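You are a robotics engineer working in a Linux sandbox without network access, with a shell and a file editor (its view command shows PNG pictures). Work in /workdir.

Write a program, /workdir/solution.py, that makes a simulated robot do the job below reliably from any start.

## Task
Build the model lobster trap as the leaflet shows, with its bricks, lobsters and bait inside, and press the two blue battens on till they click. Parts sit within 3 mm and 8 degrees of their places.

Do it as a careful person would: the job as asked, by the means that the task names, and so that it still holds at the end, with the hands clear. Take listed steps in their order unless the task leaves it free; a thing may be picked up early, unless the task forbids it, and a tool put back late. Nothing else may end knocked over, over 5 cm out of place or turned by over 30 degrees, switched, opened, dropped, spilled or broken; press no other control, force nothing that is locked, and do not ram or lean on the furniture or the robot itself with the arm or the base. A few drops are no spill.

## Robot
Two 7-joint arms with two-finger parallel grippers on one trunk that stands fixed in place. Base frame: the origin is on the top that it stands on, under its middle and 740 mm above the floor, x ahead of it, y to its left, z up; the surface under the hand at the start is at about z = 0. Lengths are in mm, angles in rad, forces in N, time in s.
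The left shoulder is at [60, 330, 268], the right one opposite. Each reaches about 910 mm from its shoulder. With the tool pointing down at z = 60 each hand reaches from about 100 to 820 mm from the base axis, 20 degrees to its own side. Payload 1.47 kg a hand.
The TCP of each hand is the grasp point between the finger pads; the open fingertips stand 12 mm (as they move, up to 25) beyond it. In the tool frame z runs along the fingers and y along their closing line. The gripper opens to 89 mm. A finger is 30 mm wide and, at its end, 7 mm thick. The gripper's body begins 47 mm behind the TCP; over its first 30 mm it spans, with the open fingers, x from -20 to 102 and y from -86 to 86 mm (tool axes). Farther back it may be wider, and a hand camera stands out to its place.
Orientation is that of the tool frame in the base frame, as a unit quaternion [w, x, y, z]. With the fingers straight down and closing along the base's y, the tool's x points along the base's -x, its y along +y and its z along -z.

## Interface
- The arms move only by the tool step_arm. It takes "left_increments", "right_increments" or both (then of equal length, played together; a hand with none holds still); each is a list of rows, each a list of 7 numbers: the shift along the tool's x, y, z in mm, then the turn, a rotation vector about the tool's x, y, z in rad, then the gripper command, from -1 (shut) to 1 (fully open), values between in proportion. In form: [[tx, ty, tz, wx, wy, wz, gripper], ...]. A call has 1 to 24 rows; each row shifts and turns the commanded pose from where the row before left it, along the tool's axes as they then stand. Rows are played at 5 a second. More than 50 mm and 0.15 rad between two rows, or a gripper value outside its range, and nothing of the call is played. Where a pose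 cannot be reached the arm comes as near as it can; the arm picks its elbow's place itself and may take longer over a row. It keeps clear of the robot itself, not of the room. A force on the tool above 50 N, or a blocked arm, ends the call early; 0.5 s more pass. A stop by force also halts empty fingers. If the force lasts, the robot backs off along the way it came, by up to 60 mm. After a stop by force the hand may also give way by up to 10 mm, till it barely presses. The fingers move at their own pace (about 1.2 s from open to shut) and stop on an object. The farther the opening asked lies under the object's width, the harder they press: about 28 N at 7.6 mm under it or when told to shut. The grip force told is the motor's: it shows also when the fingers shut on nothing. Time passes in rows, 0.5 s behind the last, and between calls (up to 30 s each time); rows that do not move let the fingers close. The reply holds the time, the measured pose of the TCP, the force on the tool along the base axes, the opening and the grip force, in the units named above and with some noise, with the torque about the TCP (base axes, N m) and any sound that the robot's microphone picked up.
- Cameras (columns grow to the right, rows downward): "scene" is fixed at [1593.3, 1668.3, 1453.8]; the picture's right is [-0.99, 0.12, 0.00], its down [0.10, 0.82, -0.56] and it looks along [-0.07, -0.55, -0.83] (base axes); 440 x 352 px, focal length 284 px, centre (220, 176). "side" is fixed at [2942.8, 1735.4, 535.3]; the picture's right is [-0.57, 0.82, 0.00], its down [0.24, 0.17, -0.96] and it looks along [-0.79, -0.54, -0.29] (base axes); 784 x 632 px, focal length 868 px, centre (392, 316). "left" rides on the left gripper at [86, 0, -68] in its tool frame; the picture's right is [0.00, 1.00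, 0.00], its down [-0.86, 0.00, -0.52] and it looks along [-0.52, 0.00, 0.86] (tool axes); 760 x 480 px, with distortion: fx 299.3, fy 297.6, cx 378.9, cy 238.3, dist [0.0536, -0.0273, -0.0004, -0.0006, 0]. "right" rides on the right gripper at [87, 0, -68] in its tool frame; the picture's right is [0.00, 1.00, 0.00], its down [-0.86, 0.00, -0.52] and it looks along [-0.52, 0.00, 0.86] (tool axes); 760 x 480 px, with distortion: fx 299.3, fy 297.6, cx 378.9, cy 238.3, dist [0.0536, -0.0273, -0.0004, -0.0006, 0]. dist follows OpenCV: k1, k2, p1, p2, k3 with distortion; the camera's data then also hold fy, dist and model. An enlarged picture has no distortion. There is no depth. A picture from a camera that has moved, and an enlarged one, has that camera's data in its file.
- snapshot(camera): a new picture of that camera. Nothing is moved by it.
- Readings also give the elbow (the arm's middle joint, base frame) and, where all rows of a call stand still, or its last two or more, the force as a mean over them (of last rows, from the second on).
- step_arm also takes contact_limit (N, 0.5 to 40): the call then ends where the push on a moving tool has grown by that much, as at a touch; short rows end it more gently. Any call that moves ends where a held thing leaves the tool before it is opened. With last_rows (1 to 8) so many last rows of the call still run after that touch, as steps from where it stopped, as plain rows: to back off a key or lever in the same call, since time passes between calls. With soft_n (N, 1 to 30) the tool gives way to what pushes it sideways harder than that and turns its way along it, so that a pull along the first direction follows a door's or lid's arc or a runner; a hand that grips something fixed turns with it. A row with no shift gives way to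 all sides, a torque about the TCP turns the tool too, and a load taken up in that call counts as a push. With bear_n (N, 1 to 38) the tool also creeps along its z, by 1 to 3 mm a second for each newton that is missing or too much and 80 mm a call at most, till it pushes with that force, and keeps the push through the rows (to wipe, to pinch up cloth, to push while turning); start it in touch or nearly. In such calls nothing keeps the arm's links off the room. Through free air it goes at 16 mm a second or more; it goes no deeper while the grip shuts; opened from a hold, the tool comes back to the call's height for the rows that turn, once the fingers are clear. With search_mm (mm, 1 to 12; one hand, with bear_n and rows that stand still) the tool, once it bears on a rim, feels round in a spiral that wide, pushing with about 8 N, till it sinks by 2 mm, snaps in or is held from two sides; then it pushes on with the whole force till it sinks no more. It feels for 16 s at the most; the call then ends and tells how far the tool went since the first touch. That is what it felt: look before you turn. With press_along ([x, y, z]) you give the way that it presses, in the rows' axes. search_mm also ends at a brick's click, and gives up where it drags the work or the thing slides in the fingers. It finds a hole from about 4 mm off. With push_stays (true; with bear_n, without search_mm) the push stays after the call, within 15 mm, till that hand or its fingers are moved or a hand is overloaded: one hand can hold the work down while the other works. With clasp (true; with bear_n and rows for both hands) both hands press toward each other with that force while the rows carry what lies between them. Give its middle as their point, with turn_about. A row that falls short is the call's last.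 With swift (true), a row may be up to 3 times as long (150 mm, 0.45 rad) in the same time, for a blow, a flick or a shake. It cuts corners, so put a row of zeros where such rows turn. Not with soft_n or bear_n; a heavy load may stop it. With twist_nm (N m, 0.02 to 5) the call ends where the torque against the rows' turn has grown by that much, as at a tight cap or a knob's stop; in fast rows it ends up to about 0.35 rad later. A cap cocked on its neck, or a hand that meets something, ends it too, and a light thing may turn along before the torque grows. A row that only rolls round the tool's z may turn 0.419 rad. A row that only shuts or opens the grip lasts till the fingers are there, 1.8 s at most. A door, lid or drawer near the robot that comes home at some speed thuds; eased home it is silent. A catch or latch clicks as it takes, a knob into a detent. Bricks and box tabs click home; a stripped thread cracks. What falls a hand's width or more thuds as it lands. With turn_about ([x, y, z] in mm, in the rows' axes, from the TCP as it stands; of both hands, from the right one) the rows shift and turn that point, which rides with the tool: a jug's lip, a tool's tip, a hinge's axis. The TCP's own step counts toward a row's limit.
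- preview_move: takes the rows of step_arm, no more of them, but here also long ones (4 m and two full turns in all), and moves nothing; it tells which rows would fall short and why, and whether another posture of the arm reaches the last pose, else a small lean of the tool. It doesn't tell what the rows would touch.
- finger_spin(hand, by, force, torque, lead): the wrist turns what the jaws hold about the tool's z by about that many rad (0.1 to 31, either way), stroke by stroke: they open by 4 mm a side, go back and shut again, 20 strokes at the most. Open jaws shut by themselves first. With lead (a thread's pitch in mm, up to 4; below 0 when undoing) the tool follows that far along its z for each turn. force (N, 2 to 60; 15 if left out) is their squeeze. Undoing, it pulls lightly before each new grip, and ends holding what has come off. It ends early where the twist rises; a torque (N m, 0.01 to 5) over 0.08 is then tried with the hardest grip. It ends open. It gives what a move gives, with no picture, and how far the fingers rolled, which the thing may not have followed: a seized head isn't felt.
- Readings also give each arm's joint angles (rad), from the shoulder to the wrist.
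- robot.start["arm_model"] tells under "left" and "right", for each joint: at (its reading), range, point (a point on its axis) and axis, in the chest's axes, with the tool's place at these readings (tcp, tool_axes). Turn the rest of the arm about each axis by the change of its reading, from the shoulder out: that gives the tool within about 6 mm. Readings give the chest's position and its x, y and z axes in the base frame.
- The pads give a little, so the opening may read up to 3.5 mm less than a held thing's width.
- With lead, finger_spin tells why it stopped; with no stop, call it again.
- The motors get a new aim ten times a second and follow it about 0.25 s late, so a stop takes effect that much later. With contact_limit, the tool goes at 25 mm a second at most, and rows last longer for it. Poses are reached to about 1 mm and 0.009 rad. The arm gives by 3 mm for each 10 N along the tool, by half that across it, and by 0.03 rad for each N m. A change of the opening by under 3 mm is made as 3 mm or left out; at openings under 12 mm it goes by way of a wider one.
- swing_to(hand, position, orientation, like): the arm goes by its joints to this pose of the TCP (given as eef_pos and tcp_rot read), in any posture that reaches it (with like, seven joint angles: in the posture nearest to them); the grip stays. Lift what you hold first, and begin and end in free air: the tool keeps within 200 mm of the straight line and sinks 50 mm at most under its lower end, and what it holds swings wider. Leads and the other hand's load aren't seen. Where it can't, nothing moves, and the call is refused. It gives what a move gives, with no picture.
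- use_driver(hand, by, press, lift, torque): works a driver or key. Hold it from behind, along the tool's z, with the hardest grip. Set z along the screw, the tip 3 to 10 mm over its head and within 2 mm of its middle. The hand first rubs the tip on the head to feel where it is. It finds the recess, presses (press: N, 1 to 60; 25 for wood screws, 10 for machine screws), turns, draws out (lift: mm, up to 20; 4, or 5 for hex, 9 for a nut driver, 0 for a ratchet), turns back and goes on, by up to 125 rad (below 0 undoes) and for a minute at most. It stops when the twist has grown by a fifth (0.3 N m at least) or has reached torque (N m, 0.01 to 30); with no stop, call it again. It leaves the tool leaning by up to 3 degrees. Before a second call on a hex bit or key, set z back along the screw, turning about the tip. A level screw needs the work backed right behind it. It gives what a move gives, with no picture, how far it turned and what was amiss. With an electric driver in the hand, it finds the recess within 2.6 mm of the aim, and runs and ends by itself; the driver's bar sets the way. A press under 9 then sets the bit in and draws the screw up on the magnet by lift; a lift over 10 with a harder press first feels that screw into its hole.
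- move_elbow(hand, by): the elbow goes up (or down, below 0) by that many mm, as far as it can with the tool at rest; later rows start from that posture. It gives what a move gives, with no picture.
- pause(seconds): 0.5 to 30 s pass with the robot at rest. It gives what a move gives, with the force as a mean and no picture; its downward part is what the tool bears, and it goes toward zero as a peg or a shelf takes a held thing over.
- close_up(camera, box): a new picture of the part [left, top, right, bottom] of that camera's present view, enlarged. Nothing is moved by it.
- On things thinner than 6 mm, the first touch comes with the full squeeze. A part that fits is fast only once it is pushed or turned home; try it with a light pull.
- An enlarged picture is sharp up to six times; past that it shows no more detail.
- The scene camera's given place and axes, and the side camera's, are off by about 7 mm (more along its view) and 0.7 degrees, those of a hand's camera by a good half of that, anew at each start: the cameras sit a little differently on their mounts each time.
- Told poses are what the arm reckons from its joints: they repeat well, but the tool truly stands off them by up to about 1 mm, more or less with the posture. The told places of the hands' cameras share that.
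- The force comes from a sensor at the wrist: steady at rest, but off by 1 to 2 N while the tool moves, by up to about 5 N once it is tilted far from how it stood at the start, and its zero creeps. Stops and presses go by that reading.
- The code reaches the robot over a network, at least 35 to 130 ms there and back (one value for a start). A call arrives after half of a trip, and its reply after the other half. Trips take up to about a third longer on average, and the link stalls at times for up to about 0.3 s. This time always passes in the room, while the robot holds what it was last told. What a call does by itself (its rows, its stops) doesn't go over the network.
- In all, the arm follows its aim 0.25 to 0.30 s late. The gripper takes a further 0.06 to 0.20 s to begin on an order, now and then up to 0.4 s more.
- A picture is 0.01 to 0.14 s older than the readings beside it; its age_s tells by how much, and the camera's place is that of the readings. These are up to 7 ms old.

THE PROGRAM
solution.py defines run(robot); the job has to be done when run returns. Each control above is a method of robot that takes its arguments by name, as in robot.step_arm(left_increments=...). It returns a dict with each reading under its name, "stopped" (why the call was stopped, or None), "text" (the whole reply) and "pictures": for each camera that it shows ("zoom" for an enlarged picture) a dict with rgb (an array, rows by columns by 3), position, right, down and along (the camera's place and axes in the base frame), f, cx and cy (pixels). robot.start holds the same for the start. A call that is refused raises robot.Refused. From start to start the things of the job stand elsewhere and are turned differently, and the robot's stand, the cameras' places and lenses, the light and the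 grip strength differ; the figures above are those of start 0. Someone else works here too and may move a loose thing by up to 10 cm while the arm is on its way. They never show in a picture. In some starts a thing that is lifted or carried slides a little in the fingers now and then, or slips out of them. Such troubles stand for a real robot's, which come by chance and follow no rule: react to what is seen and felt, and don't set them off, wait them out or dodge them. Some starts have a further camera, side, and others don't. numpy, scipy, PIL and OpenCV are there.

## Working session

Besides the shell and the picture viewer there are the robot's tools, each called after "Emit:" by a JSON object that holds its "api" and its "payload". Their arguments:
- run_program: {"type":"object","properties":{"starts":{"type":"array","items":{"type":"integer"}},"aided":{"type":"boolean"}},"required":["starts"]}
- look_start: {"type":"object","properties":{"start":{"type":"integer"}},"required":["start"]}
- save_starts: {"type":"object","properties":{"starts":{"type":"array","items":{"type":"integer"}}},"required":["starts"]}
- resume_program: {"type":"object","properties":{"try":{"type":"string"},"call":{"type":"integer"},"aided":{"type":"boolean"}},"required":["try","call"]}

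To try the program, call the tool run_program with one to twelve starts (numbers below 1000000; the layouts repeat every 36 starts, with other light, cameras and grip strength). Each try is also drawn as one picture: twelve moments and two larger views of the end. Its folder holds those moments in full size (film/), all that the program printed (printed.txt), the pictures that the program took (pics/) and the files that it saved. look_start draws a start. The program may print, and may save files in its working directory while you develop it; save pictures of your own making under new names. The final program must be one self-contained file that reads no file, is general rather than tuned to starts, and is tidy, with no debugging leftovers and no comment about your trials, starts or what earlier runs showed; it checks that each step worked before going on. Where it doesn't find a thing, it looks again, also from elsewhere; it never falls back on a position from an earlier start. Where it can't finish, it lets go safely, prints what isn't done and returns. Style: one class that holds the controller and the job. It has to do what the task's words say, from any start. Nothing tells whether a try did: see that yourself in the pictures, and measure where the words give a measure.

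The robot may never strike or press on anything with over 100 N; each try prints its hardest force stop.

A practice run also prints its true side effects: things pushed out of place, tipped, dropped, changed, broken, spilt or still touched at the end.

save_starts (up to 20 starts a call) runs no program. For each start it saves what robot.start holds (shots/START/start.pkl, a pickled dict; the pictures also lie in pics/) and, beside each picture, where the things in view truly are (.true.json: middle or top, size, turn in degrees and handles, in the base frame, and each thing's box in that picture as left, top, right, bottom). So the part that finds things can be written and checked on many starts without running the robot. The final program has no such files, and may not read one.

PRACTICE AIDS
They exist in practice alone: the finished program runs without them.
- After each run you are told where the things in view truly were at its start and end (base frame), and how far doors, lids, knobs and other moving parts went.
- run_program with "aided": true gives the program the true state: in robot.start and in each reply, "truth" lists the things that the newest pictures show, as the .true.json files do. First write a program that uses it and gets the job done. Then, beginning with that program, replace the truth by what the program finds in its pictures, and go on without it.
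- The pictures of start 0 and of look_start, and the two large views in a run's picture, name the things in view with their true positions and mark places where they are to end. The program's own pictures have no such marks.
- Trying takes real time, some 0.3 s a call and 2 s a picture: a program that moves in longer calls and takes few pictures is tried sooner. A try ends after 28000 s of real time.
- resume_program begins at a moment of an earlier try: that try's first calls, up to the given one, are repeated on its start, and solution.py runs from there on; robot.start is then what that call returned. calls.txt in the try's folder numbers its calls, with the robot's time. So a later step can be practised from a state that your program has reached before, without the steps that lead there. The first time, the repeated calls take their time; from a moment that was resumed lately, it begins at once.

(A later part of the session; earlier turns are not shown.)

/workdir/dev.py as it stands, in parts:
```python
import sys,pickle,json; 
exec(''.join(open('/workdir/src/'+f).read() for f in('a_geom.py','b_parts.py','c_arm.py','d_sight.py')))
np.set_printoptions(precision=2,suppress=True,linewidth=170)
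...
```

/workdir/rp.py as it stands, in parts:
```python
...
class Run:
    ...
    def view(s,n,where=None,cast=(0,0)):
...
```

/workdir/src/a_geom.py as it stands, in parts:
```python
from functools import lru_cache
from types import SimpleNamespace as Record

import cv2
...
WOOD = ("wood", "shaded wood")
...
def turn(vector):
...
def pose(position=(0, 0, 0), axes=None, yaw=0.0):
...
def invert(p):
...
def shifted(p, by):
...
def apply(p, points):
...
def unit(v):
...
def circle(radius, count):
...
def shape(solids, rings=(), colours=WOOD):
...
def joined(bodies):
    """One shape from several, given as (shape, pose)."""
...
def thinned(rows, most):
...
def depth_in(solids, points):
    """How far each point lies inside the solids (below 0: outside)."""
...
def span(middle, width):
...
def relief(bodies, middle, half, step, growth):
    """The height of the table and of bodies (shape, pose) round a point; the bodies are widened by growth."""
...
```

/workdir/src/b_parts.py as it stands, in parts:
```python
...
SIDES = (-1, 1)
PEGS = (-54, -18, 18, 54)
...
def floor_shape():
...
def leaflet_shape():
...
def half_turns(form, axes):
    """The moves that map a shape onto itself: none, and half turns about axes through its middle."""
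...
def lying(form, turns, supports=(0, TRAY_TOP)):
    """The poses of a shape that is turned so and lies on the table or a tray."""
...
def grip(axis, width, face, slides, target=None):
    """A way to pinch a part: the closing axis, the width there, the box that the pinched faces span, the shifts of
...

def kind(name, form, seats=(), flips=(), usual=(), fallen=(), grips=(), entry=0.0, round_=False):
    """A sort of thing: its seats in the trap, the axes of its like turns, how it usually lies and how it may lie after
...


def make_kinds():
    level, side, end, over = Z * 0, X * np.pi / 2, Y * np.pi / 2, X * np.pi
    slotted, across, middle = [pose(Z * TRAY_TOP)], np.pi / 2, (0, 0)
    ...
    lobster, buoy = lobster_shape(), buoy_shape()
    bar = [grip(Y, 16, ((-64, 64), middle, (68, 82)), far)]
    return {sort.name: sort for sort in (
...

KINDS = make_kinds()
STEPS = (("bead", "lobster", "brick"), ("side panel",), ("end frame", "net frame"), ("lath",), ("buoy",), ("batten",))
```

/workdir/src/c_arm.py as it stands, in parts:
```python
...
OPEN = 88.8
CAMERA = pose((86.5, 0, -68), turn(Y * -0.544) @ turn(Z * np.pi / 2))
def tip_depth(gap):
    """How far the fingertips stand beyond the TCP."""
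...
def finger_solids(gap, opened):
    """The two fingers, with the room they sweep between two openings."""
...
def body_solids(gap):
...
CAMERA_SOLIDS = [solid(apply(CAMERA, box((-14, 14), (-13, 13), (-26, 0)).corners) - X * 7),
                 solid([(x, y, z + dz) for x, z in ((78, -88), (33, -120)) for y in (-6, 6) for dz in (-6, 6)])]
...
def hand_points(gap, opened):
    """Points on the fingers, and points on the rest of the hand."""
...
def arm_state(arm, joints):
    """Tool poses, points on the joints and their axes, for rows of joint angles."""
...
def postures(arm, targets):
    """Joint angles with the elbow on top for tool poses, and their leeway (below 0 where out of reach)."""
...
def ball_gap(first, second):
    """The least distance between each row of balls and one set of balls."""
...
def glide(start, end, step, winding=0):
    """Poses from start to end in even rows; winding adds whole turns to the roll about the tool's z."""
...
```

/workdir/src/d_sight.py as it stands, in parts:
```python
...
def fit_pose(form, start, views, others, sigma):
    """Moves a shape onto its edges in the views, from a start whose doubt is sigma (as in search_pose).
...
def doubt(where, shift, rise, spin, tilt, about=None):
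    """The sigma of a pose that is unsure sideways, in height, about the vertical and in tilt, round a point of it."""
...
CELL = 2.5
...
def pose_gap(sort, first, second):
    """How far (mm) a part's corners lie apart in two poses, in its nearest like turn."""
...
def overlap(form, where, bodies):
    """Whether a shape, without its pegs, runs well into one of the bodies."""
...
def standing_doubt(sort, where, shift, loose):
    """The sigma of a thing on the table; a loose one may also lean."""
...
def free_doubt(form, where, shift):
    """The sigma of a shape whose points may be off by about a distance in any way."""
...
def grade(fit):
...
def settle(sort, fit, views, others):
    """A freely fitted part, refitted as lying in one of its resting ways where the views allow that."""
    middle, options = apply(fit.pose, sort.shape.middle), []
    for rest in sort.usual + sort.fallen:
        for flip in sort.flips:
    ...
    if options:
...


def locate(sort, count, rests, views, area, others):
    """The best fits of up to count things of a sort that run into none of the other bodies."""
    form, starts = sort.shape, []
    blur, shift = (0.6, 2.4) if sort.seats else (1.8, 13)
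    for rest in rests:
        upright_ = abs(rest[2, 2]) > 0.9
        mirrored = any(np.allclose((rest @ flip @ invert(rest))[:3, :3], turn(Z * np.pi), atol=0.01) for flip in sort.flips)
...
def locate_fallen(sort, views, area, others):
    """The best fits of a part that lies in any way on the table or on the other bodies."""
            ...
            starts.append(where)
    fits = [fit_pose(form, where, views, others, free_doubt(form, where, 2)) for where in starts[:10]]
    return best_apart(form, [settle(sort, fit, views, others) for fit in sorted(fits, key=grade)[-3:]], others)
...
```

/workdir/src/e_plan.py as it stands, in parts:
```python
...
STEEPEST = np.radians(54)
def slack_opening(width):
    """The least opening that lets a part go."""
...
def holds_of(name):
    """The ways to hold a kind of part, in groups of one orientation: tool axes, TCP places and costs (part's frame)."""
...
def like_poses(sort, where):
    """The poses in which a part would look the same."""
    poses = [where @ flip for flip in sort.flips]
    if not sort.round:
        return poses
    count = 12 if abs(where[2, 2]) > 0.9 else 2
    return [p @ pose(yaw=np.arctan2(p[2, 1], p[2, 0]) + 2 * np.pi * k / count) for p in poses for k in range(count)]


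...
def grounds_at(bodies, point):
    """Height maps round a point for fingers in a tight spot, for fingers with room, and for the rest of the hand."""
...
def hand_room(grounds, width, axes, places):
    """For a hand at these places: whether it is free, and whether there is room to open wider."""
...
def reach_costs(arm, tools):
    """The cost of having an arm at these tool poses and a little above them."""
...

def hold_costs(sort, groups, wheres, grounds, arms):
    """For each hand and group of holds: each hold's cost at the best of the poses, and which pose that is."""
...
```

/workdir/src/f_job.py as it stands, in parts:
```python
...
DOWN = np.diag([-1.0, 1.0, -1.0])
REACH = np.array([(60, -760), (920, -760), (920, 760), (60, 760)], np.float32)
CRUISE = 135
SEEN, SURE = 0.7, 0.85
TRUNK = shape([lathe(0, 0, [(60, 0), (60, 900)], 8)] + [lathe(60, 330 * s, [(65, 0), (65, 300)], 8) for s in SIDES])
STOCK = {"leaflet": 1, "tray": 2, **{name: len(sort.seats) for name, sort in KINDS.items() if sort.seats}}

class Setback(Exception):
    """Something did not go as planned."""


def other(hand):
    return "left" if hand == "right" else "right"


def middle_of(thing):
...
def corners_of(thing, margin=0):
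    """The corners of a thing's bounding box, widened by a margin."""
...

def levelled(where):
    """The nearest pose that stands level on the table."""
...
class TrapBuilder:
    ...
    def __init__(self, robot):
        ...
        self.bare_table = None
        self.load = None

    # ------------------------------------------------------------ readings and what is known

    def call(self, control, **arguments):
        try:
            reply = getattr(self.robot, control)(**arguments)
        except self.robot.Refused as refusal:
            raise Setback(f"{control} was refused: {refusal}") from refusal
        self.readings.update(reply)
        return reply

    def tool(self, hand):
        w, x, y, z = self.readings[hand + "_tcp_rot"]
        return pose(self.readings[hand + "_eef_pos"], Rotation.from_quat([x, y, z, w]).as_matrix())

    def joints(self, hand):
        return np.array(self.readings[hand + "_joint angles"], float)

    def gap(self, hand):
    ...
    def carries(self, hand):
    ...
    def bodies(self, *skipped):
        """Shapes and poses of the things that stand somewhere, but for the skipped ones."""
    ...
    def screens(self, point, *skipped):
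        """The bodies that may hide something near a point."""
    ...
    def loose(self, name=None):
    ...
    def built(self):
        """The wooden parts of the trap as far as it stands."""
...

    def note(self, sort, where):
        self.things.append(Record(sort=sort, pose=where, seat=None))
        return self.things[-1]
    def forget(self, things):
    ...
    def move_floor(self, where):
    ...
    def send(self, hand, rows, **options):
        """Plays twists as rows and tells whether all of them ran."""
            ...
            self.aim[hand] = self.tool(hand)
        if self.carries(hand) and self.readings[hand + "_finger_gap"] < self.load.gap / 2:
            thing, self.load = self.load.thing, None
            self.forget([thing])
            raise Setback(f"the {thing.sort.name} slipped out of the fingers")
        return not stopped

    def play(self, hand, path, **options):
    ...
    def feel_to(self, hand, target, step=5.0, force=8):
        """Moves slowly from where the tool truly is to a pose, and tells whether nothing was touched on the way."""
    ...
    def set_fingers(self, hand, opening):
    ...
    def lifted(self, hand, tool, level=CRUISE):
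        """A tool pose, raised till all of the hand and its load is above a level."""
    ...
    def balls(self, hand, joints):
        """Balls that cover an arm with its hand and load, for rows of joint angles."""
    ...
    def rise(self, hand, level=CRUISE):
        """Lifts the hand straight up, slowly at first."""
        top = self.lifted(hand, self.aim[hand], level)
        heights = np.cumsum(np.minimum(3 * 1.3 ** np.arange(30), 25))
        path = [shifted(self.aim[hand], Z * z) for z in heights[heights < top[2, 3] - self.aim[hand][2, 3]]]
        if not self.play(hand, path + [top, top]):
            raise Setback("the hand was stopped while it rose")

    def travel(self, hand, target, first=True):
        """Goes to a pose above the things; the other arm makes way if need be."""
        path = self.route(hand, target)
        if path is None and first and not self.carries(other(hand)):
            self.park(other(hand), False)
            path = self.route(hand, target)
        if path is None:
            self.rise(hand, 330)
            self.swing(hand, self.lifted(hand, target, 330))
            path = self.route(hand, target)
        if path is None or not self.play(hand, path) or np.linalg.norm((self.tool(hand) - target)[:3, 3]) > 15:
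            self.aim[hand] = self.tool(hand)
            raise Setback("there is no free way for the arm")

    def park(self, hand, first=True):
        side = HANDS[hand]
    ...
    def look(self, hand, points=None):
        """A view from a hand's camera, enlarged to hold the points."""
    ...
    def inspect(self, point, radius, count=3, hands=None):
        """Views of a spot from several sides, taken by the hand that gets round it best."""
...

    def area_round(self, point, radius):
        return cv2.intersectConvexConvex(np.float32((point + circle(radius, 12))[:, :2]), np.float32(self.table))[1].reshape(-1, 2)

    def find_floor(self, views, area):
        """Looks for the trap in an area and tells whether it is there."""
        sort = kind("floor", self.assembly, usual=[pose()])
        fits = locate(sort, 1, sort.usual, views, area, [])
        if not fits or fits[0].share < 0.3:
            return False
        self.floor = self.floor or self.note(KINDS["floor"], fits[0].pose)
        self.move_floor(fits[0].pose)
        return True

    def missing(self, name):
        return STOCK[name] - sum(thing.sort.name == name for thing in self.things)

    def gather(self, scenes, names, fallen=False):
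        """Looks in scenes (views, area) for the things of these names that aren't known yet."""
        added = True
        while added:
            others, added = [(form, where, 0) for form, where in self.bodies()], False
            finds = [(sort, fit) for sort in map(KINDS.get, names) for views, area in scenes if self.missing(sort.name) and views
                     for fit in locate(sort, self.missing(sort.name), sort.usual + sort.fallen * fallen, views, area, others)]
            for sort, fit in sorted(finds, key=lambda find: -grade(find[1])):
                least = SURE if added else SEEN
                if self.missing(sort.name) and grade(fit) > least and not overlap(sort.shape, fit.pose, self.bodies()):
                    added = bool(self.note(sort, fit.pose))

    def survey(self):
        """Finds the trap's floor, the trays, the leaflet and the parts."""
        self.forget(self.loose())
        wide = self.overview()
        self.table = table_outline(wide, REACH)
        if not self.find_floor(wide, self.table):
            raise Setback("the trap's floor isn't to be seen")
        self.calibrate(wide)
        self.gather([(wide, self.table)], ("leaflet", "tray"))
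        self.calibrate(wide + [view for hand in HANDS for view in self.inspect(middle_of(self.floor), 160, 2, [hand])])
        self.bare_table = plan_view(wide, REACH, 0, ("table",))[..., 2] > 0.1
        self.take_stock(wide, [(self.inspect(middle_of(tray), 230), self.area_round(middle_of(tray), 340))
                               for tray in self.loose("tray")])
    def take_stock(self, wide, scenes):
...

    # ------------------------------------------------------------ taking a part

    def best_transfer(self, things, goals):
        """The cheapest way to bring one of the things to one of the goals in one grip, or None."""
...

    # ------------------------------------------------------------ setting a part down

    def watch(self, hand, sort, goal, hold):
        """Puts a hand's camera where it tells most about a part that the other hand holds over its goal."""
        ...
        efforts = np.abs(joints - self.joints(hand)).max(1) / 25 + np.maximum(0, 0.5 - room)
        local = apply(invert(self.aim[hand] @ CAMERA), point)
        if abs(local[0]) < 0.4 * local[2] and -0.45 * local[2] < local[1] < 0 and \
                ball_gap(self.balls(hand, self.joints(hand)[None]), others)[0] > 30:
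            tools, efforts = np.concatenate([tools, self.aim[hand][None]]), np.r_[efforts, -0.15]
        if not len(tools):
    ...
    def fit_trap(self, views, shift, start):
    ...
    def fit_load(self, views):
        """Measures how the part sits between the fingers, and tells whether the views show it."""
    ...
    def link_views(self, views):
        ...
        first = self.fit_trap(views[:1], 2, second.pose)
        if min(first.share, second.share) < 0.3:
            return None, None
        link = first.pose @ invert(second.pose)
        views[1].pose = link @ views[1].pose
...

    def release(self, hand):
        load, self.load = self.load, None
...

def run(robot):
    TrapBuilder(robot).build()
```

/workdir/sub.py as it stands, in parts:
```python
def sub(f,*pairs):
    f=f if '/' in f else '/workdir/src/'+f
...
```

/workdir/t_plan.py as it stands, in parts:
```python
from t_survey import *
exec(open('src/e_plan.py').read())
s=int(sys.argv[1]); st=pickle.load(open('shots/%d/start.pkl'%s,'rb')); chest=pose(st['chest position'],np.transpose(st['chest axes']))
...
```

```bash
cd /workdir && cp -r src src_012 && python - <<'E'
from sub import *
sub('d_sight.py',('for where in starts[:10]]','for where in starts[:int(4 + 400 / form.radius)]]'),
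('for rest in sort.usual + sort.fallen:','for rest in sort.usual + sort.rests:'),
('def locate(sort, count, rests, views, area, others):\n    """The best fits of up to count things of a sort that run into none of the other bodies."""',
 'def locate(sort, count, views, area, others):\n    """The best fits of up to count things of a sort that lie in a usual way and run into none of the other bodies."""'),
('    for rest in rests:\n        upright_','    for rest in sort.usual:\n        upright_'))
cut('b_parts.py','def kind(name','def make_kinds','''def kind(name, form, seats=(), flips=(), usual=(), rests=(), grips=(), entry=0.0, round_=False):
    """A sort of thing: its seats in the trap, the axes of its like turns, how it usually lies, the turns in which it
    can be laid on the table, its grips, and the height over its seat at which it starts to engage."""
    return Record(name=name, shape=form, seats=list(seats), flips=half_turns(form, flips), usual=list(usual),
                  rests=lying(form, rests, [0]), grips=grips, entry=entry, round=round_)


''')
cut('b_parts.py','    bar = [grip(Y, 16','KINDS = make_kinds()','''    bar = grip(Y, 16, ((-64, 64), middle, (68, 82)), far)

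    def edgewise(low, high, length=50, thickness=4):
        return grip(Z, high - low, ((-length, length), span(0, thickness), ((low + high) / 2,) * 2), far)

    return {sort.name: sort for sort in (
        kind("floor", floor_shape(), usual=[pose()]),
        kind("leaflet", leaflet_shape(), usual=[pose()]),
        kind("tray", tray, flips=[Z], usual=[pose()]),
        kind("bead", bead, [pose((-57.5, 0, 5))], [], lying(bead, [level]), [level, end],
             [grip(Y, 24, ((-3, 3), middle, (4, 20)), near)], 41, True),
        kind("lobster", lobster, [pose((56, s * 36, 15)) for s in SIDES], [], slotted, [level],
             [grip(Y, 21, ((-18, 6), middle, (3, 12)), (0, -2, 2), np.array([-8, 0, 7.5]))], 9),
        kind("brick", brick, [pose((-57.4, s * 53, 5)) for s in SIDES], [X, Y, Z], lying(brick, [level, side]), [level],
             [grip(Y, 24, ((-28, 28), middle, (0, 18)), far[:7]), grip(X, 56, (middle, (-12, 12), (0, 18)), near),
              grip(Z, 18, ((-28, 28), (-12, 12), (9, 9)), far[:7])], 6),
        kind("side panel", panel, [pose((0, s * 80, 20)) for s in SIDES], [Z], slotted, [side],
             [grip(Y, 5, ((-64, 64), middle, (64, 80)), far)] + [edgewise(z, z + 16, 64, 5) for z in (4, 34, 64)], 12),
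        kind("end frame", end_frame, [pose((s * 115, 0, 20), yaw=across) for s in SIDES], [Z], slotted, [side],
             [bar, edgewise(6, 22), edgewise(37, 53)], 12),
        kind("net frame", net_frame, [pose((0, 0, 20), yaw=across)], [Z], slotted, [side],
             [bar, edgewise(0, 4), edgewise(68, 82), edgewise(0, 82)], 12),
        kind("lath", lath, [pose((0, y, 102)) for y in PEGS], [X, Y, Z], [pose(Z * 26)], [level],
             [grip(Y, 18, ((-64, 64), middle, (0, 8)), far), edgewise(0, 8, 64, 18)], 16),
        kind("buoy", buoy, [pose((0, 0, 102))], [], slotted + lying(buoy, [end]), [end],
             [grip(Y, 30, ((-3, 3), middle, (18, 42)), near)], 10, True),
        kind("batten", batten, [pose((s * 115, 0, 112), yaw=across) for s in SIDES], [X, Y, Z], lying(batten, [level]), [level],
             [grip(Y, 16, ((-64, 64), middle, (0, 10)), far), edgewise(0, 10, 64, 16)], 7))}


''')
sub('b_parts.py',('level, side, end, over = Z * 0, X * np.pi / 2, Y * np.pi / 2, X * np.pi','level, side, end = Z * 0, X * np.pi / 2, Y * np.pi / 2'))
cut('e_plan.py','def hold_costs(',None,'''def stance(sort, wheres, grounds, arms, shunned, among=None):
    """One end of a transfer, where a part has one of some poses at one place. It holds, for each hand and group of holds,
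    each hold's cost at the best of the poses and which pose that is. Shunned are tool poses that have failed."""
    poses, tried = [like for where in wheres for like in like_poses(sort, where)], []
    for g, group in enumerate(holds_of(sort.name)):
        for w, where in enumerate(poses) if among is None or any(g in costs for costs in among.costs.values()) else ():
            axes = where[:3, :3] @ group.axes
            tilt = np.arccos(np.clip(-axes[2, 2], -1, 1))
            if tilt < STEEPEST:
                places = apply(where, group.places)
                free, roomy = hand_room(grounds, group.width, axes, places)
                if free.any():
                    costs = np.where(free, np.where(roomy, 0, 0.3) + 1.2 * tilt, np.inf)
                    costs += sum(np.linalg.norm(places - tool[:3, 3], axis=1) < 7
                                 for tool in shunned if (axes * tool[:3, :3]).sum() > 2.95)
                    tried.append((g, w, costs, pose(places[np.argmin(costs + group.costs)], axes)))
    result = {hand: {} for hand in arms}
    for hand, arm in arms.items() if tried else ():
        for (g, w, costs, _), extra in zip(tried, reach_costs(arm, np.array([t[3] for t in tried]))):
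            best, which = result[hand].get(g, (np.inf, 0))
            result[hand][g] = np.minimum(best, costs + extra), np.where(costs + extra < best, w, which)
    return Record(poses=poses, grounds=grounds, costs=result)


@lru_cache(maxsize=None)
def widest_opening(name, g, k):
    """How wide the fingers may open at a hold for the part's own sake; 0 if the hand would run into the part."""
    group, edges = holds_of(name)[g], KINDS[name].shape.edges
    points = apply(invert(pose(group.places[k], group.axes)), thinned(edges[:, :3], 900))
    least, wide = slack_opening(group.width), min(group.width + 10, OPEN)
    if depth_in(finger_solids(group.width, least), points).max() > 0.5 or \\
            depth_in(body_solids(group.width) + CAMERA_SOLIDS, points).max() > -4:
        return 0
    return max(wide, least) if depth_in(finger_solids(wide, wide), points).max() < -2.5 else least


def transfers(sort, take, give, hands):
    """Ways to bring a part from one stance to another in one grip, the best first."""
    groups, ranked = holds_of(sort.name), []
    for hand in hands:
        for g in take.costs[hand].keys() & give.costs[hand].keys():
            costs = groups[g].costs + take.costs[hand][g][0] + give.costs[hand][g][0]
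            ranked += [(costs[k], hand, g, k) for k in np.flatnonzero(np.isfinite(costs))]
    for cost, hand, g, k in sorted(ranked):
        if widest_opening(sort.name, g, k):
            group, start = groups[g], take.poses[take.costs[hand][g][1][k]]
            hold = pose(group.places[k], group.axes)
            tool = start @ hold
            roomy = hand_room(take.grounds, group.width, tool[:3, :3], tool[None, :3, 3])[1][0]
            yield Record(cost=cost, hand=hand, hold=hold, width=group.width, flip=invert(take.poses[0]) @ start,
                         tool=tool, goal=give.poses[give.costs[hand][g][1][k]],
                         opening=widest_opening(sort.name, g, k) if roomy else slack_opening(group.width))


def hands_apart(first, second):
    """Whether the hand that ends one transfer in the air is clear of the hand that begins the next one."""
    step, opened = invert(first.goal @ first.hold) @ second.tool, slack_opening(first.width)
    points = np.vstack([thinned(part, 250) for part in hand_points(second.width, second.opening)])
    solids = finger_solids(first.width, opened) + body_solids(opened) + CAMERA_SOLIDS
    return step[2, 2] < 0.4 and depth_in(solids, apply(step, points)).max() < -10


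def backed(tool, distance):
    """A tool pose, moved upward along the faces of the fingers."""
    across = tool[:3, 1]
    return shifted(tool, distance * unit(Z - across * across[2]))


def placed(sort, axes, point):
    """The pose of a part that is turned so and has its middle at a point."""
    return pose(point - axes @ sort.shape.middle, axes)
''')
sub('a_geom.py',('from functools import lru_cache\n','from functools import lru_cache\nfrom itertools import islice\n'))
sub('e_plan.py',('''    poses = [where @ flip for flip in sort.flips]
    if not sort.round:
        return poses
    count = 12 if abs(where[2, 2]) > 0.9 else 2
    return [p @ pose(yaw=np.arctan2(p[2, 1], p[2, 0]) + 2 * np.pi * k / count) for p in poses for k in range(count)]
''','''    if not sort.round:
        return [where @ flip for flip in sort.flips]
    count = 12 if abs(where[2, 2]) > 0.9 else 2
    return [where @ pose(yaw=np.arctan2(where[2, 1], where[2, 0]) + 2 * np.pi * k / count) for k in range(count)]
'''),
('flip=invert(take.poses[0]) @ start,','flip=invert(take.where) @ start,'),
('return Record(poses=poses, grounds=grounds, costs=result)','return Record(where=wheres[0], poses=poses, grounds=grounds, costs=result)'))
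E
grep -n "^    # ---\|^    def " src/f_job.py | wc -l
```

```text
59
```

```bash
cd /workdir && python - <<'E'
from sub import *
f='f_job.py'
sub(f,('CRUISE = 135\n','CRUISE = 140\nMEETING = np.array([480.0, 0, 200])\n'),
('''    """Something did not go as planned."""
''','''    """Something did not go as planned."""


class DeadEnd(Exception):
    """The job can't be finished."""
'''),
('''        self.load = None

    # ------------------------------------------------------------ readings''','''        self.load = None
        self.focus = MEETING
        self.shunned = []
        self.clicked = False

    # ------------------------------------------------------------ readings'''),
('''    def call(self, control, **arguments):
        try:''','''    def call(self, control, **arguments):
        """Uses one of the robot's controls, listens for a click, and notices a part that has left the fingers."""
        try:'''),
('''        self.readings.update(reply)
        return reply
''','''        self.readings.update(reply)
        heard = " ".join(line for line in reply["text"].splitlines() if line.startswith("heard"))
        self.clicked = self.clicked or "snap" in heard or "click" in heard
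        load = self.load
        if load and self.readings[load.hand + "_finger_gap"] < load.gap / 2:
            self.load, self.focus = None, self.tool(load.hand)[:3, 3]
            self.forget([load.thing])
            raise Setback(f"the {load.thing.sort.name} slipped out of the fingers")
        return reply
'''),
('''    def note(self, sort, where):
        self.things.append(Record(sort=sort, pose=where, seat=None))''','''    def note(self, sort, where, stray=False):
        self.things.append(Record(sort=sort, pose=where, seat=None, stray=stray))'''),
('''        if self.carries(hand) and self.readings[hand + "_finger_gap"] < self.load.gap / 2:
            thing, self.load = self.load.thing, None
            self.forget([thing])
            raise Setback(f"the {thing.sort.name} slipped out of the fingers")
''',''),
('''        """Lifts the hand straight up, slowly at first."""
        top = self.lifted(hand, self.aim[hand], level)
''','''        """Lifts the hand straight up, slowly at first, to a level and clear of what stands round it."""
        level = max(level, relief(self.bodies(), self.aim[hand][:3, 3], 45, 5, 5).heights.max() + 15)
        top = self.lifted(hand, self.aim[hand], level)
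'''),
('''            raise Setback("the hand was stopped while it rose")
''','''            raise Setback("the hand was stopped while it rose")
        self.aim[hand] = self.tool(hand)

    def retreat(self, hand):
        """Draws an empty hand away from what lies between its fingers."""
        if abs(self.aim[hand][2, 1]) > 0.1:
            self.feel_to(hand, backed(self.aim[hand], 100))
        self.rise(hand)

    def raise_elbow(self, hand):
        arm = self.arm[hand]
        now, top = arm_state(arm, np.vstack([self.joints(hand), postures(arm, self.aim[hand][None])[0]]))[1][:, 3, 2]
        if top - now > 6:
            self.call("move_elbow", hand=hand, by=float(top - now))
'''),
('''            raise Setback("there is no free way for the arm")
''','''            raise Setback("there is no free way for the arm")
        self.raise_elbow(hand)
'''))
cut(f,'    def area_round(','    def survey(','''    def area_round(self, point, radius):
        """The part of the table round a point."""
        disc = np.float32((point + circle(radius, 12))[:, :2])
        size, outline = cv2.intersectConvexConvex(disc, np.float32(self.table))
        return outline.reshape(-1, 2) if size > radius ** 2 / 2 else disc

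    def find_floor(self, views, area, least=0.3):
        """Looks for the trap in an area and tells whether it is there."""
        fits = locate(kind("floor", self.assembly, usual=[pose()]), 1, views, area, [])
        if not fits or fits[0].share < least:
            return False
        self.floor = self.floor or self.note(KINDS["floor"], fits[0].pose)
        self.move_floor(fits[0].pose)
        return True

    def missing(self, name):
        return STOCK[name] - sum(thing.sort.name == name for thing in self.things)

    def gather(self, scenes, names, least=SEEN, fallen=False):
        """Looks in scenes (views, area) for the things of these names that aren't known yet. Gives the doubtful finds."""
        added, finds = True, []
        while added:
            others, added, finds = [(form, where, 0) for form, where in self.bodies()], False, []
            for sort in map(KINDS.get, names):
                for views, area in scenes if self.missing(sort.name) else ():
                    fits = locate(sort, self.missing(sort.name), views, area, others)
                    if fallen and sort.seats and not (fits and grade(fits[0]) > SURE + 0.1):
                        fits += locate_fallen(sort, views, area, others)
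                    finds += [(sort, fit) for fit in fits]
            finds.sort(key=lambda find: -grade(find[1]))
            for sort, fit in finds:
                if self.missing(sort.name) and grade(fit) > (SURE if added else least) and \\
                        not overlap(sort.shape, fit.pose, self.bodies()):
                    added = bool(self.note(sort, fit.pose, fallen))
        return [Record(sort=sort, pose=fit.pose) for sort, fit in finds if sort.seats and grade(fit) > 0.55]

''')
cut(f,'        self.take_stock(wide, [','    # ------------------------------------------------------------ taking a part','''        scenes = [(self.inspect(middle_of(tray), 230), self.area_round(middle_of(tray), 340)) for tray in self.loose("tray")]
        self.forget(self.loose("tray"))
        self.gather(scenes, PARTS)
        self.gather(scenes, ("tray",))
        self.gather([(wide, self.table)], ("tray",))

    def review(self, point, radius=200, count=3, least=SURE):
        """Looks afresh at all that stands round a point, and more closely at a doubtful find."""
        point = np.r_[point[:2], 20]
        views = self.inspect(point, radius, count)
        if np.linalg.norm((middle_of(self.floor) - point)[:2]) < radius + 50:
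            fit = self.fit_trap(views, 3, self.floor.pose)
            if fit.share > 0.5 or not self.find_floor(views, self.area_round(point, radius + 150), max(fit.share + 0.1, 0.4)):
                self.move_floor(fit.pose if fit.share > 0.35 else self.floor.pose)
        near = [thing for thing in self.loose() if np.linalg.norm((middle_of(thing) - point)[:2]) < radius
                and not (self.load and thing is self.load.thing)]
        self.forget([thing for thing in near if not (self.refind(thing, views) if thing.stray else self.refit(thing, views, 2))])
        doubtful = self.gather([(views, self.area_round(point, radius + 60))], STOCK, least, True)
        if doubtful and least == SURE:
            self.review(middle_of(doubtful[0]), doubtful[0].sort.shape.radius + 55, 4, (SEEN + SURE) / 2)

    def refit(self, thing, views, shift):
        """Corrects a standing thing's place from views, and tells whether they show it there."""
        fit = fit_pose(thing.sort.shape, thing.pose, views, self.screens(middle_of(thing), thing),
                       standing_doubt(thing.sort, thing.pose, shift, False))
        if grade(fit) > SEEN:
            thing.pose = fit.pose
        return grade(fit) > SEEN

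    def refind(self, thing, views):
        """The same for a thing that may have shifted or tipped in any way."""
        form, others = thing.sort.shape, self.screens(middle_of(thing), thing)
        fit = settle(thing.sort, fit_pose(form, thing.pose, views, others, free_doubt(form, thing.pose, 3)), views, others)
        thing.pose = fit.pose
        return grade(fit) > SURE

    def search(self, name):
        """Looks all over the table, from near the last trouble outward, till no part of a name is missing."""
        spots = [np.array([x, y, 0.0]) for x in (270, 560) for y in (-460, -150, 150, 460)
                 if cv2.pointPolygonTest(np.float32(self.table), (x, y), True) > -100]
        for count in (3, 4):
            for spot in sorted(spots, key=lambda each: np.linalg.norm(each - self.focus)):
                if self.missing(name):
                    self.review(spot, count=count)
        if self.missing(name):
            raise DeadEnd(f"a {name} isn't to be found")

    # ------------------------------------------------------------ choosing how to move a part

    def stance(self, thing, wheres, among=None):
        grounds = grounds_at(self.bodies(thing), apply(wheres[0], thing.sort.shape.middle))
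        return stance(thing.sort, wheres, grounds, self.arm, self.shunned, among)

    def free_spots(self, thing):
        """Places on the bare table with room for a part: two in good reach of each hand, the nearer hand's first."""
        rows, columns = self.bare_table.shape
        heights = relief(self.bodies(thing) + [(TRUNK, pose())], REACH.min(0) + 760, 760, CELL, 0).heights[:columns, :rows]
        room = cv2.distanceTransform(np.uint8(self.bare_table.T & (heights == 0)), cv2.DIST_L2, 5) * CELL
        places, spots = REACH.min(0) + CELL * np.argwhere(room > 0), []
        for hand in sorted(HANDS, key=lambda each: -HANDS[each] * middle_of(thing)[1]):
            merits = np.minimum(room[room > 0], thing.sort.shape.radius + 60)
            merits -= 0.2 * np.abs(np.linalg.norm(places - self.arm[hand].points[0, :2], axis=1) - 430)
            for _ in range(2):
                spots.append(np.r_[places[np.argmax(merits)], 0])
                merits[np.linalg.norm(places - spots[-1][:2], axis=1) < 100] = -np.inf
        return spots

    def handover(self, thing, take, give):
        """Two transfers that bring a part to its goal by way of the other hand, or None."""
        pairs = []
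        for giver, side in HANDS.items():
            for yaw in (0, -0.5, 0.5):
                via = self.stance(thing, [placed(thing.sort, turn(Z * yaw) @ turn(X * side * np.pi / 4), MEETING)])
                seconds = list(islice(transfers(thing.sort, via, give, [other(giver)]), 0, 150, 3))
                pairs += islice(([first, second] for first in islice(transfers(thing.sort, take, via, [giver]), 0, 200, 4)
                                 for second in seconds if hands_apart(first, second)), 1)
        return min(pairs, key=lambda pair: pair[0].cost + pair[1].cost, default=None)

    def detour(self, thing, take, give):
        """A transfer that lays a part on a free spot, turned so that it can be brought to its goal from there; or None."""
        sort, spots = thing.sort, self.free_spots(thing)
        for spot in spots:
            options = []
            for rest in sort.rests:
                for yaw in np.arange(8) * np.pi / 4:
                    via = self.stance(thing, [placed(sort, turn(Z * yaw) @ rest[:3, :3], spot + apply(rest, sort.shape.middle) * Z)])
                    first, second = (next(transfers(sort, *ends, HANDS), None) for ends in ((take, via), (via, give)))
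                    options += [(first.cost + 1.5 * second.cost, first)] if first and second else []
            if options:
                return [min(options, key=lambda option: option[0])[1]]
        for tilt in (0.6, 1.25):
            for spot in spots:
                turns = [turn(Z * yaw) @ turn(axis * tilt) @ sort.rests[0][:3, :3]
                         for axis in (X, -X, Y, -Y)[:2 if sort.shape.radius > 60 else 4] for yaw in np.arange(8) * np.pi / 4]
                wheres = [placed(sort, axes, spot + Z * (9 - ((sort.shape.corners - sort.shape.middle) @ axes[2]).min()))
                          for axes in turns]
                first = next(transfers(sort, take, self.stance(thing, wheres, take), HANDS), None)
                if first:
                    return [first]
        return None

    def choose(self, sort, goal):
        """The next part of a sort, its transfers, and whether they end at the goal. Stray parts go first."""
        for stray in (True, False):
            things, options = [thing for thing in self.loose(sort.name) if thing.stray == stray], []
            gives = [self.stance(thing, [goal]) for thing in things]
            for thing, give in zip(things, gives):
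                options += [(thing, plan) for plan in islice(transfers(sort, self.stance(thing, [thing.pose], give), give, HANDS), 1)]
            if options:
                thing, plan = min(options, key=lambda option: option[1].cost)
                return thing, [plan], True
            for thing, give in zip(things, gives):
                take = self.stance(thing, [thing.pose])
                plans = self.handover(thing, take, give) if sort.shape.radius > 60 else None
                plans = plans or self.detour(thing, take, give)
                if plans:
                    return thing, plans, len(plans) == 2
        self.focus = middle_of(self.loose(sort.name)[0])
        raise Setback(f"the fingers can't get at the {sort.name}")

''')
cut(f,'    def best_transfer(','    # ------------------------------------------------------------ setting a part down','''    def standoff(self, thing, plan):
        """How far the hand has to be backed from a hold for its fingers to be clear of the part."""
        way = (backed(plan.tool, 1) - plan.tool)[:3, 3]
        fingers = apply(thing.pose @ plan.flip @ plan.hold, hand_points(plan.opening, plan.opening)[0])
        return max((corners_of(thing) @ way).max() + 10 - (fingers @ way).min(), 15)

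    def seize(self, thing, plan, check):
        """Goes down onto the planned hold, with a last check of the part's place on the way, and shuts the fingers."""
        hand, above = plan.hand, self.standoff(thing, plan)

        def approach(distance, step=5.0):
            return self.feel_to(hand, backed(thing.pose @ plan.flip @ plan.hold, distance), step)

        if not approach(above):
            raise Setback(f"something is in the way to the {thing.sort.name}")
        check()
        if not (approach(above - 6) and approach(0, 3.5)):
            raise Setback(f"the fingers don't get round the {thing.sort.name}")
        self.set_fingers(hand, 0)
        gap = self.readings[hand + "_finger_gap"]
        if not max(plan.width - 5, 2) < gap < plan.width + 2.5:
            self.set_fingers(hand, plan.opening)
            raise Setback(f"the fingers didn't get hold of the {thing.sort.name}")
        thing.stray = True
        self.load = Record(hand=hand, thing=thing, pose=invert(plan.hold), gap=gap, width=plan.width, seat=None, tries=0,
                           origin=self.tool(hand) @ invert(plan.hold))

    def pick(self, thing, plan, watched):
        """Takes a part up. If its goal is to be watched, the other hand goes there first."""
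        hand, planned, self.focus = plan.hand, thing.pose, middle_of(thing)

        def check(shift=1.5):
            if not self.refit(thing, [self.look(hand, corners_of(thing, 25))], shift) or \\
                    pose_gap(thing.sort, thing.pose, planned) > 8:
                raise Setback(f"the {thing.sort.name} isn't where it was")

        self.shunned.append(plan.tool)
        self.opening[hand] = plan.opening
        self.travel(hand, self.lifted(hand, backed(plan.tool, self.standoff(thing, plan))))
        if watched:
            self.watch(other(hand), thing.sort, plan.goal, plan.hold)
        check(3)
        self.seize(thing, plan, check)
        self.shunned.pop()
        self.rise(hand)

    def hand_over(self, first, second):
        """Passes the carried part to the other hand."""
        load, thing, form = self.load, self.load.thing, self.load.thing.sort.shape

        def check():
            sigma = doubt(thing.pose, 1.5, 1.5, 0.01, 0.01, form.middle)
            fit = fit_pose(form, thing.pose, [self.look(second.hand, corners_of(thing, 25))], [], sigma)
            thing.pose = fit.pose if grade(fit) > SEEN else thing.pose

        self.shunned.append(second.tool)
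        self.travel(first.hand, first.goal @ invert(load.pose))
        self.opening[second.hand] = second.opening
        self.travel(second.hand, backed(second.tool, 120))
        thing.pose = self.tool(first.hand) @ load.pose
        if not self.fit_load([self.look(each, corners_of(thing, 25)) for each in HANDS]):
            raise Setback(f"the {thing.sort.name} isn't to be seen in the hand")
        thing.pose, second.flip = self.tool(first.hand) @ load.pose, invert(first.goal) @ second.tool @ invert(second.hold)
        self.seize(thing, second, check)
        self.shunned.pop()
        spot = max(self.free_spots(thing), key=lambda each: each[1] * HANDS[second.hand] > 0)
        self.load.origin = pose(spot - Z * (form.corners @ second.goal[2, :3]).min(), second.goal[:3, :3])
        self.set_fingers(first.hand, slack_opening(first.width))
        self.retreat(first.hand)

    def fetch(self, sort, seat):
        """Gets a part of a sort into a hand, held so that it can go into the seat."""
        for _ in range(4):
            self.search(sort.name)
            thing, plans, final = self.choose(sort, self.floor.pose @ seat)
            self.pick(thing, plans[0], final and len(plans) == 1)
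            if len(plans) == 2:
                self.hand_over(*plans)
            if final:
                self.load.seat = invert(self.floor.pose) @ plans[-1].goal
                return
            self.set_down(plans[0].goal)
            self.review(self.focus, sort.shape.radius + 90)
        raise Setback(f"the {sort.name} doesn't come to lie so that it can be fitted")

''')
cut(f,'    def release(self','def run(robot)','''    def release(self):
        load, self.load = self.load, None
        load.thing.pose = self.tool(load.hand) @ load.pose
        self.focus = middle_of(load.thing)
        self.set_fingers(load.hand, slack_opening(load.width))
        self.retreat(load.hand)

    def set_down(self, goal):
        """Lowers the carried part onto a place till it touches, and lets it go."""
        hand, tool = self.load.hand, goal @ invert(self.load.pose)
        self.travel(hand, self.lifted(hand, tool))
        if self.feel_to(hand, shifted(tool, Z * 14)):
            self.feel_to(hand, shifted(tool, -Z * 1.5), 2.5, 4)
        self.release()

    def insert(self):
        """Lowers the carried part into its seat, steering by both cameras, and lets it go."""
        load, self.focus = self.load, middle_of(self.floor)
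        hand, thing, sort, seat = load.hand, load.thing, load.thing.sort, load.seat
        load.tries += 1
        self.travel(hand, self.lifted(hand, self.floor.pose @ seat @ invert(load.pose)))
        if not self.faces(other(hand), apply(self.floor.pose @ seat, sort.shape.middle)):
            self.watch(other(hand), sort, self.floor.pose @ seat, invert(load.pose))
        thing.pose = self.tool(hand) @ load.pose
        views = [self.look(each, np.vstack([corners_of(thing, 15), corners_of(self.floor, 15)])) for each in (hand, other(hand))]
        link, trap = self.link_views(views)
        if not self.fit_load(views):
            raise Setback(f"the {sort.name} isn't to be seen in the hand")
        for attempt in range(4):
            if not self.feel_to(hand, shifted(trap @ seat @ invert(load.pose), Z * (sort.entry + 8))):
                raise Setback(f"something is in the way of the {sort.name}")
            thing.pose = self.tool(hand) @ load.pose
            points = np.vstack([corners_of(thing, 30), corners_of(Record(sort=sort, pose=trap @ seat), 50)])
            views = [self.look(each, points) for each in (hand, other(hand))]
            views[1].pose = link @ views[1].pose
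            fit = self.fit_trap(views, 1.5, trap)
            if fit.share < 0.3 or not self.fit_load(views):
                raise Setback(f"the {sort.name} or the trap has moved")
            trap = fit.pose
            self.move_floor(trap)
            if self.lower(trap @ seat @ invert(load.pose), attempt > 0):
                return self.release()
        raise Setback(f"the {sort.name} doesn't go into its seat")

    def lower(self, goal, feel_round):
        """Brings the tool down to a pose and tells whether the carried part has gone home; if not, it is eased off."""
        hand, sort = self.load.hand, self.load.thing.sort
        enough = 4 if sort.name == "batten" else 2

        def short():
            return self.tool(hand)[2, 3] - goal[2, 3]

        self.feel_to(hand, shifted(goal, Z * (sort.entry + 2.5)), 2.5)
        self.feel_to(hand, shifted(goal, -Z * 1.5), 2.5, 6)
        if feel_round and short() > sort.entry - 2:
            self.send(hand, np.zeros((4, 6)), bear_n=8, search_mm=3, press_along=(-goal[2, :3]).tolist())
            self.aim[hand] = self.tool(hand)
        if enough - 0.5 < short() < sort.entry - 2:
            self.feel_to(hand, shifted(goal, -Z * 14), 1.5, 12)
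        if short() < enough:
            return True
        self.play(hand, glide(self.aim[hand], shifted(self.aim[hand], Z * 5), 2.5))
        return False

    def confirm(self, hand, thing, seat):
        """Checks with both cameras that a part sits in its seat."""
        sort = thing.sort
        thing.pose = self.floor.pose @ seat
        views = [self.look(each, corners_of(thing, 70)) for each in (hand, other(hand))]
        start = self.link_views(views)[1] @ seat
        fit = fit_pose(sort.shape, start, views, self.screens(middle_of(thing), thing),
                       doubt(start, 2, 2.5, 2 / sort.shape.radius, 3 / sort.shape.radius, sort.shape.middle))
        thing.pose = fit.pose
        if grade(fit) < SEEN or not seated(sort, fit.pose, start):
            raise Setback(f"the {sort.name} doesn't sit in its seat")

    def press(self, batten):
        """Presses on a batten with the shut fingertips, ever harder, till it clicks."""
        self.focus, along = middle_of(batten), batten.pose[:3, 0] * (1, 1, 0)
        tools = np.array([pose(self.focus + Z * (5 + tip_depth(0)), DOWN, np.arctan2(along[1], along[0]) + half)
                          for half in (0, np.pi)])
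        costs = {(hand, k): cost + np.linalg.norm((self.aim[hand] - tools[k]) / (1, 1, 1, 100))
                 for hand in HANDS for k, cost in enumerate(reach_costs(self.arm[hand], tools))}
        hand, k = min(costs, key=costs.get)
        self.set_fingers(hand, 0)
        for offset in (0, -36, 36):
            tool = shifted(tools[k], along * offset)
            self.travel(hand, self.lifted(hand, shifted(tool, Z * 16)))
            self.feel_to(hand, shifted(tool, Z * 5))
            self.feel_to(hand, shifted(tool, -Z * 14), 2, 6)
            for _ in range(12):
                if not self.clicked and np.linalg.norm(self.readings[hand + "_ft_force"]) < 41:
                    self.play(hand, [shifted(self.aim[hand], -Z * 3)] * 2)
            self.play(hand, glide(self.aim[hand], shifted(self.tool(hand), Z * 10), 5))
            self.rise(hand)
            if self.clicked:
                return
        raise Setback("the batten doesn't click")

    # ------------------------------------------------------------ the job

    def fit_in(self, sort, seat):
        """One attempt to get a part of a sort into a seat."""
        present = [thing for thing in self.loose(sort.name)
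                   if not self.load and seated(sort, thing.pose, self.floor.pose @ seat)]
        if not present:
            if not self.load:
                self.fetch(sort, seat)
            hand, present = self.load.hand, [self.load.thing]
            self.insert()
            if not (sort.name == "batten" and self.clicked):
                self.confirm(hand, present[0], seat)
        if sort.name == "batten" and not self.clicked:
            self.press(present[0])
        present[0].seat, present[0].pose = seat, self.floor.pose @ seat
        if sort.shape.colours == WOOD:
            self.assembly = joined([(each.sort.shape, invert(self.floor.pose) @ each.pose) for each in self.built()])

    def clear_hands(self, keep):
        """Brings both hands up; a carried part goes back over the place it came from, and down there unless it is kept."""
        for hand in sorted(HANDS, key=self.carries):
            self.aim[hand] = self.tool(hand)
            self.rise(hand) if self.carries(hand) else self.retreat(hand)
        if self.load and keep:
            self.travel(self.load.hand, self.lifted(self.load.hand, self.load.origin @ invert(self.load.pose)))
        elif self.load:
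            trouble = self.focus
            self.set_down(self.load.origin)
            self.review(self.focus)
            self.focus = trouble

    def recover(self):
        self.clear_hands(self.load is not None and self.load.seat is not None and self.load.tries < 3)
        if self.bare_table is not None:
            self.review(self.focus)

    def persist(self, action, *arguments):
        """Tries an action again and again, with a fresh look after each setback."""
        trouble = None
        for _ in range(ATTEMPTS):
            try:
                if trouble:
                    self.recover()
                return action(*arguments)
            except Setback as setback:
                trouble = setback
        raise DeadEnd(str(trouble))

    def stand_back(self):
        self.clear_hands(False)
        for hand in HANDS:
            self.opening[hand] = OPEN
            self.park(hand)

    def build(self):
        tasks = [(KINDS[name], seat) for name in PARTS for seat in KINDS[name].seats]
        try:
            self.persist(self.survey)
            while tasks:
                self.clicked, self.shunned = False, []
                self.persist(self.fit_in, *tasks[0])
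                del tasks[0]
        except DeadEnd as reason:
            print(f"Stopped because {reason}. Not fitted: {', '.join(sort.name for sort, _ in tasks)}.")
        try:
            self.persist(self.stand_back)
        except DeadEnd as reason:
            print(f"The hands couldn't be parked because {reason}.")


''')
sub(f,('''        if min(first.share, second.share) < 0.3:
            return None, None
''','''        if min(first.share, second.share) < 0.3:
            raise Setback("the trap isn't where it was")
'''),
('''        local = apply(invert(self.aim[hand] @ CAMERA), point)
        if abs(local[0]) < 0.4 * local[2] and -0.45 * local[2] < local[1] < 0 and \\
                ball_gap(self.balls(hand, self.joints(hand)[None]), others)[0] > 30:
''','''        if self.faces(hand, point) and ball_gap(self.balls(hand, self.joints(hand)[None]), others)[0] > 30:
'''),
('''    def watch(self, hand, sort''','''    def faces(self, hand, point):
        """Whether a hand's camera has a point well in view."""
        x, y, z = apply(invert(self.aim[hand] @ CAMERA), point)
        return abs(x) < 0.4 * z and -0.45 * z < y < 0 and z < 520 and self.gap(hand) > 80

    def watch(self, hand, sort'''),
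('SEEN, SURE = 0.7, 0.85\n','SEEN, SURE = 0.7, 0.85\nATTEMPTS = 10\n'),
('''def levelled(where):''','''def seated(sort, where, seat):
    """Whether a part sits in a seat; a batten stands a little proud till it is pressed."""
    return pose_gap(sort, where, seat) < (4 if sort.name == "batten" else 3)


def levelled(where):'''))
sub('b_parts.py',('''STEPS = (("bead", "lobster", "brick"), ("side panel",), ("end frame", "net frame"), ("lath",), ("buoy",), ("batten",))''',
'''PARTS = ("bead", "lobster", "brick", "side panel", "end frame", "net frame", "lath", "buoy", "batten")  # the leaflet's order'''))
sub(f,('**{name: len(sort.seats) for name, sort in KINDS.items() if sort.seats}}','**{name: len(KINDS[name].seats) for name in PARTS}}'))
E
cat build.py; tail -12 runs/012_start8/log.txt | cut -c1-150; grep -h -A3 "confirm" runs/012_start*/log.txt | grep "#" | grep -v trap | awk '{n=$6; for(i=1;i<=NF;i++) if($i=="sh"){g=$(i+1)+0.4*$(i+3); if(!(n in m)||g<m[n]) m[n]=g}} END{for(n in m) print n,m[n]}'
```

```text
"build.py [final | until=NAME | state=PATH]"
import sys,base64,re
a=dict(x.split('=') if '=' in x else (x,1) for x in sys.argv[1:])
s=''.join(open('/workdir/src/'+f+'.py').read() for f in 'a_geom b_parts c_arm d_sight e_plan f_job'.split())
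if 'final' not in a:
    st=a.get('state')
    s+='\nUNTIL=%r\nSTATE=%r\nCALL0=%d\n'%(a.get('until'),st and base64.b64encode(open(st,'rb').read()).decode(),int(re.search(r'state(\d+)',st)[1]) if st else 0)+open('/workdir/src/z_dev.py').read()
compile(s,'solution.py','exec'); open('/workdir/solution.py','w').write(s); print(len(s.splitlines()),'lines')
136 338 57 601   pick  [-57.4  53.   23. ]
137 341 57 604    > step r 6  [546.1 141.3 155. ] e [ 0.6 -0.1 -0.5] F [-0.4 -0.4  0. ] g 66.0 
137 341 57 604    watch left brick [ 534.82 -193.96   23.  ] [  0.     0.   -12.61]
137 341 57 604     SETBACK there is no place to watch from
137 341 57 604  STATE 137 rss 312
137 341 57 604  fit_in brick [-57.4  53.    5. ]
137 341 58 605   plan ('right', np.float64(1.82), 56, 66, array([545.58, 141.03,  26.82]), 'tip', np.float64(14.0), array([-0.,  0., -1.]))
137 341 58 605   pick  [-57.4  53.   23. ]
138 344 58 608    > step r 6  [546.1 141.3 155. ] e [ 0.6 -0.1 -0.5] F [-0.4 -0.4  0. ] g 66.0 
138 344 58 608    watch left brick [ 534.82 -193.96   23.  ] [  0.     0.   -12.61]
138 344 58 608     SETBACK there is no place to watch from
138 344 58 608  END rss 312
net 0.946
end 1.11
side 1.14
brick 1.104
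batten 0.966
buoy 1.084
lobster 1.002
bead 1.154
lath 1.142
floor 0.996
```

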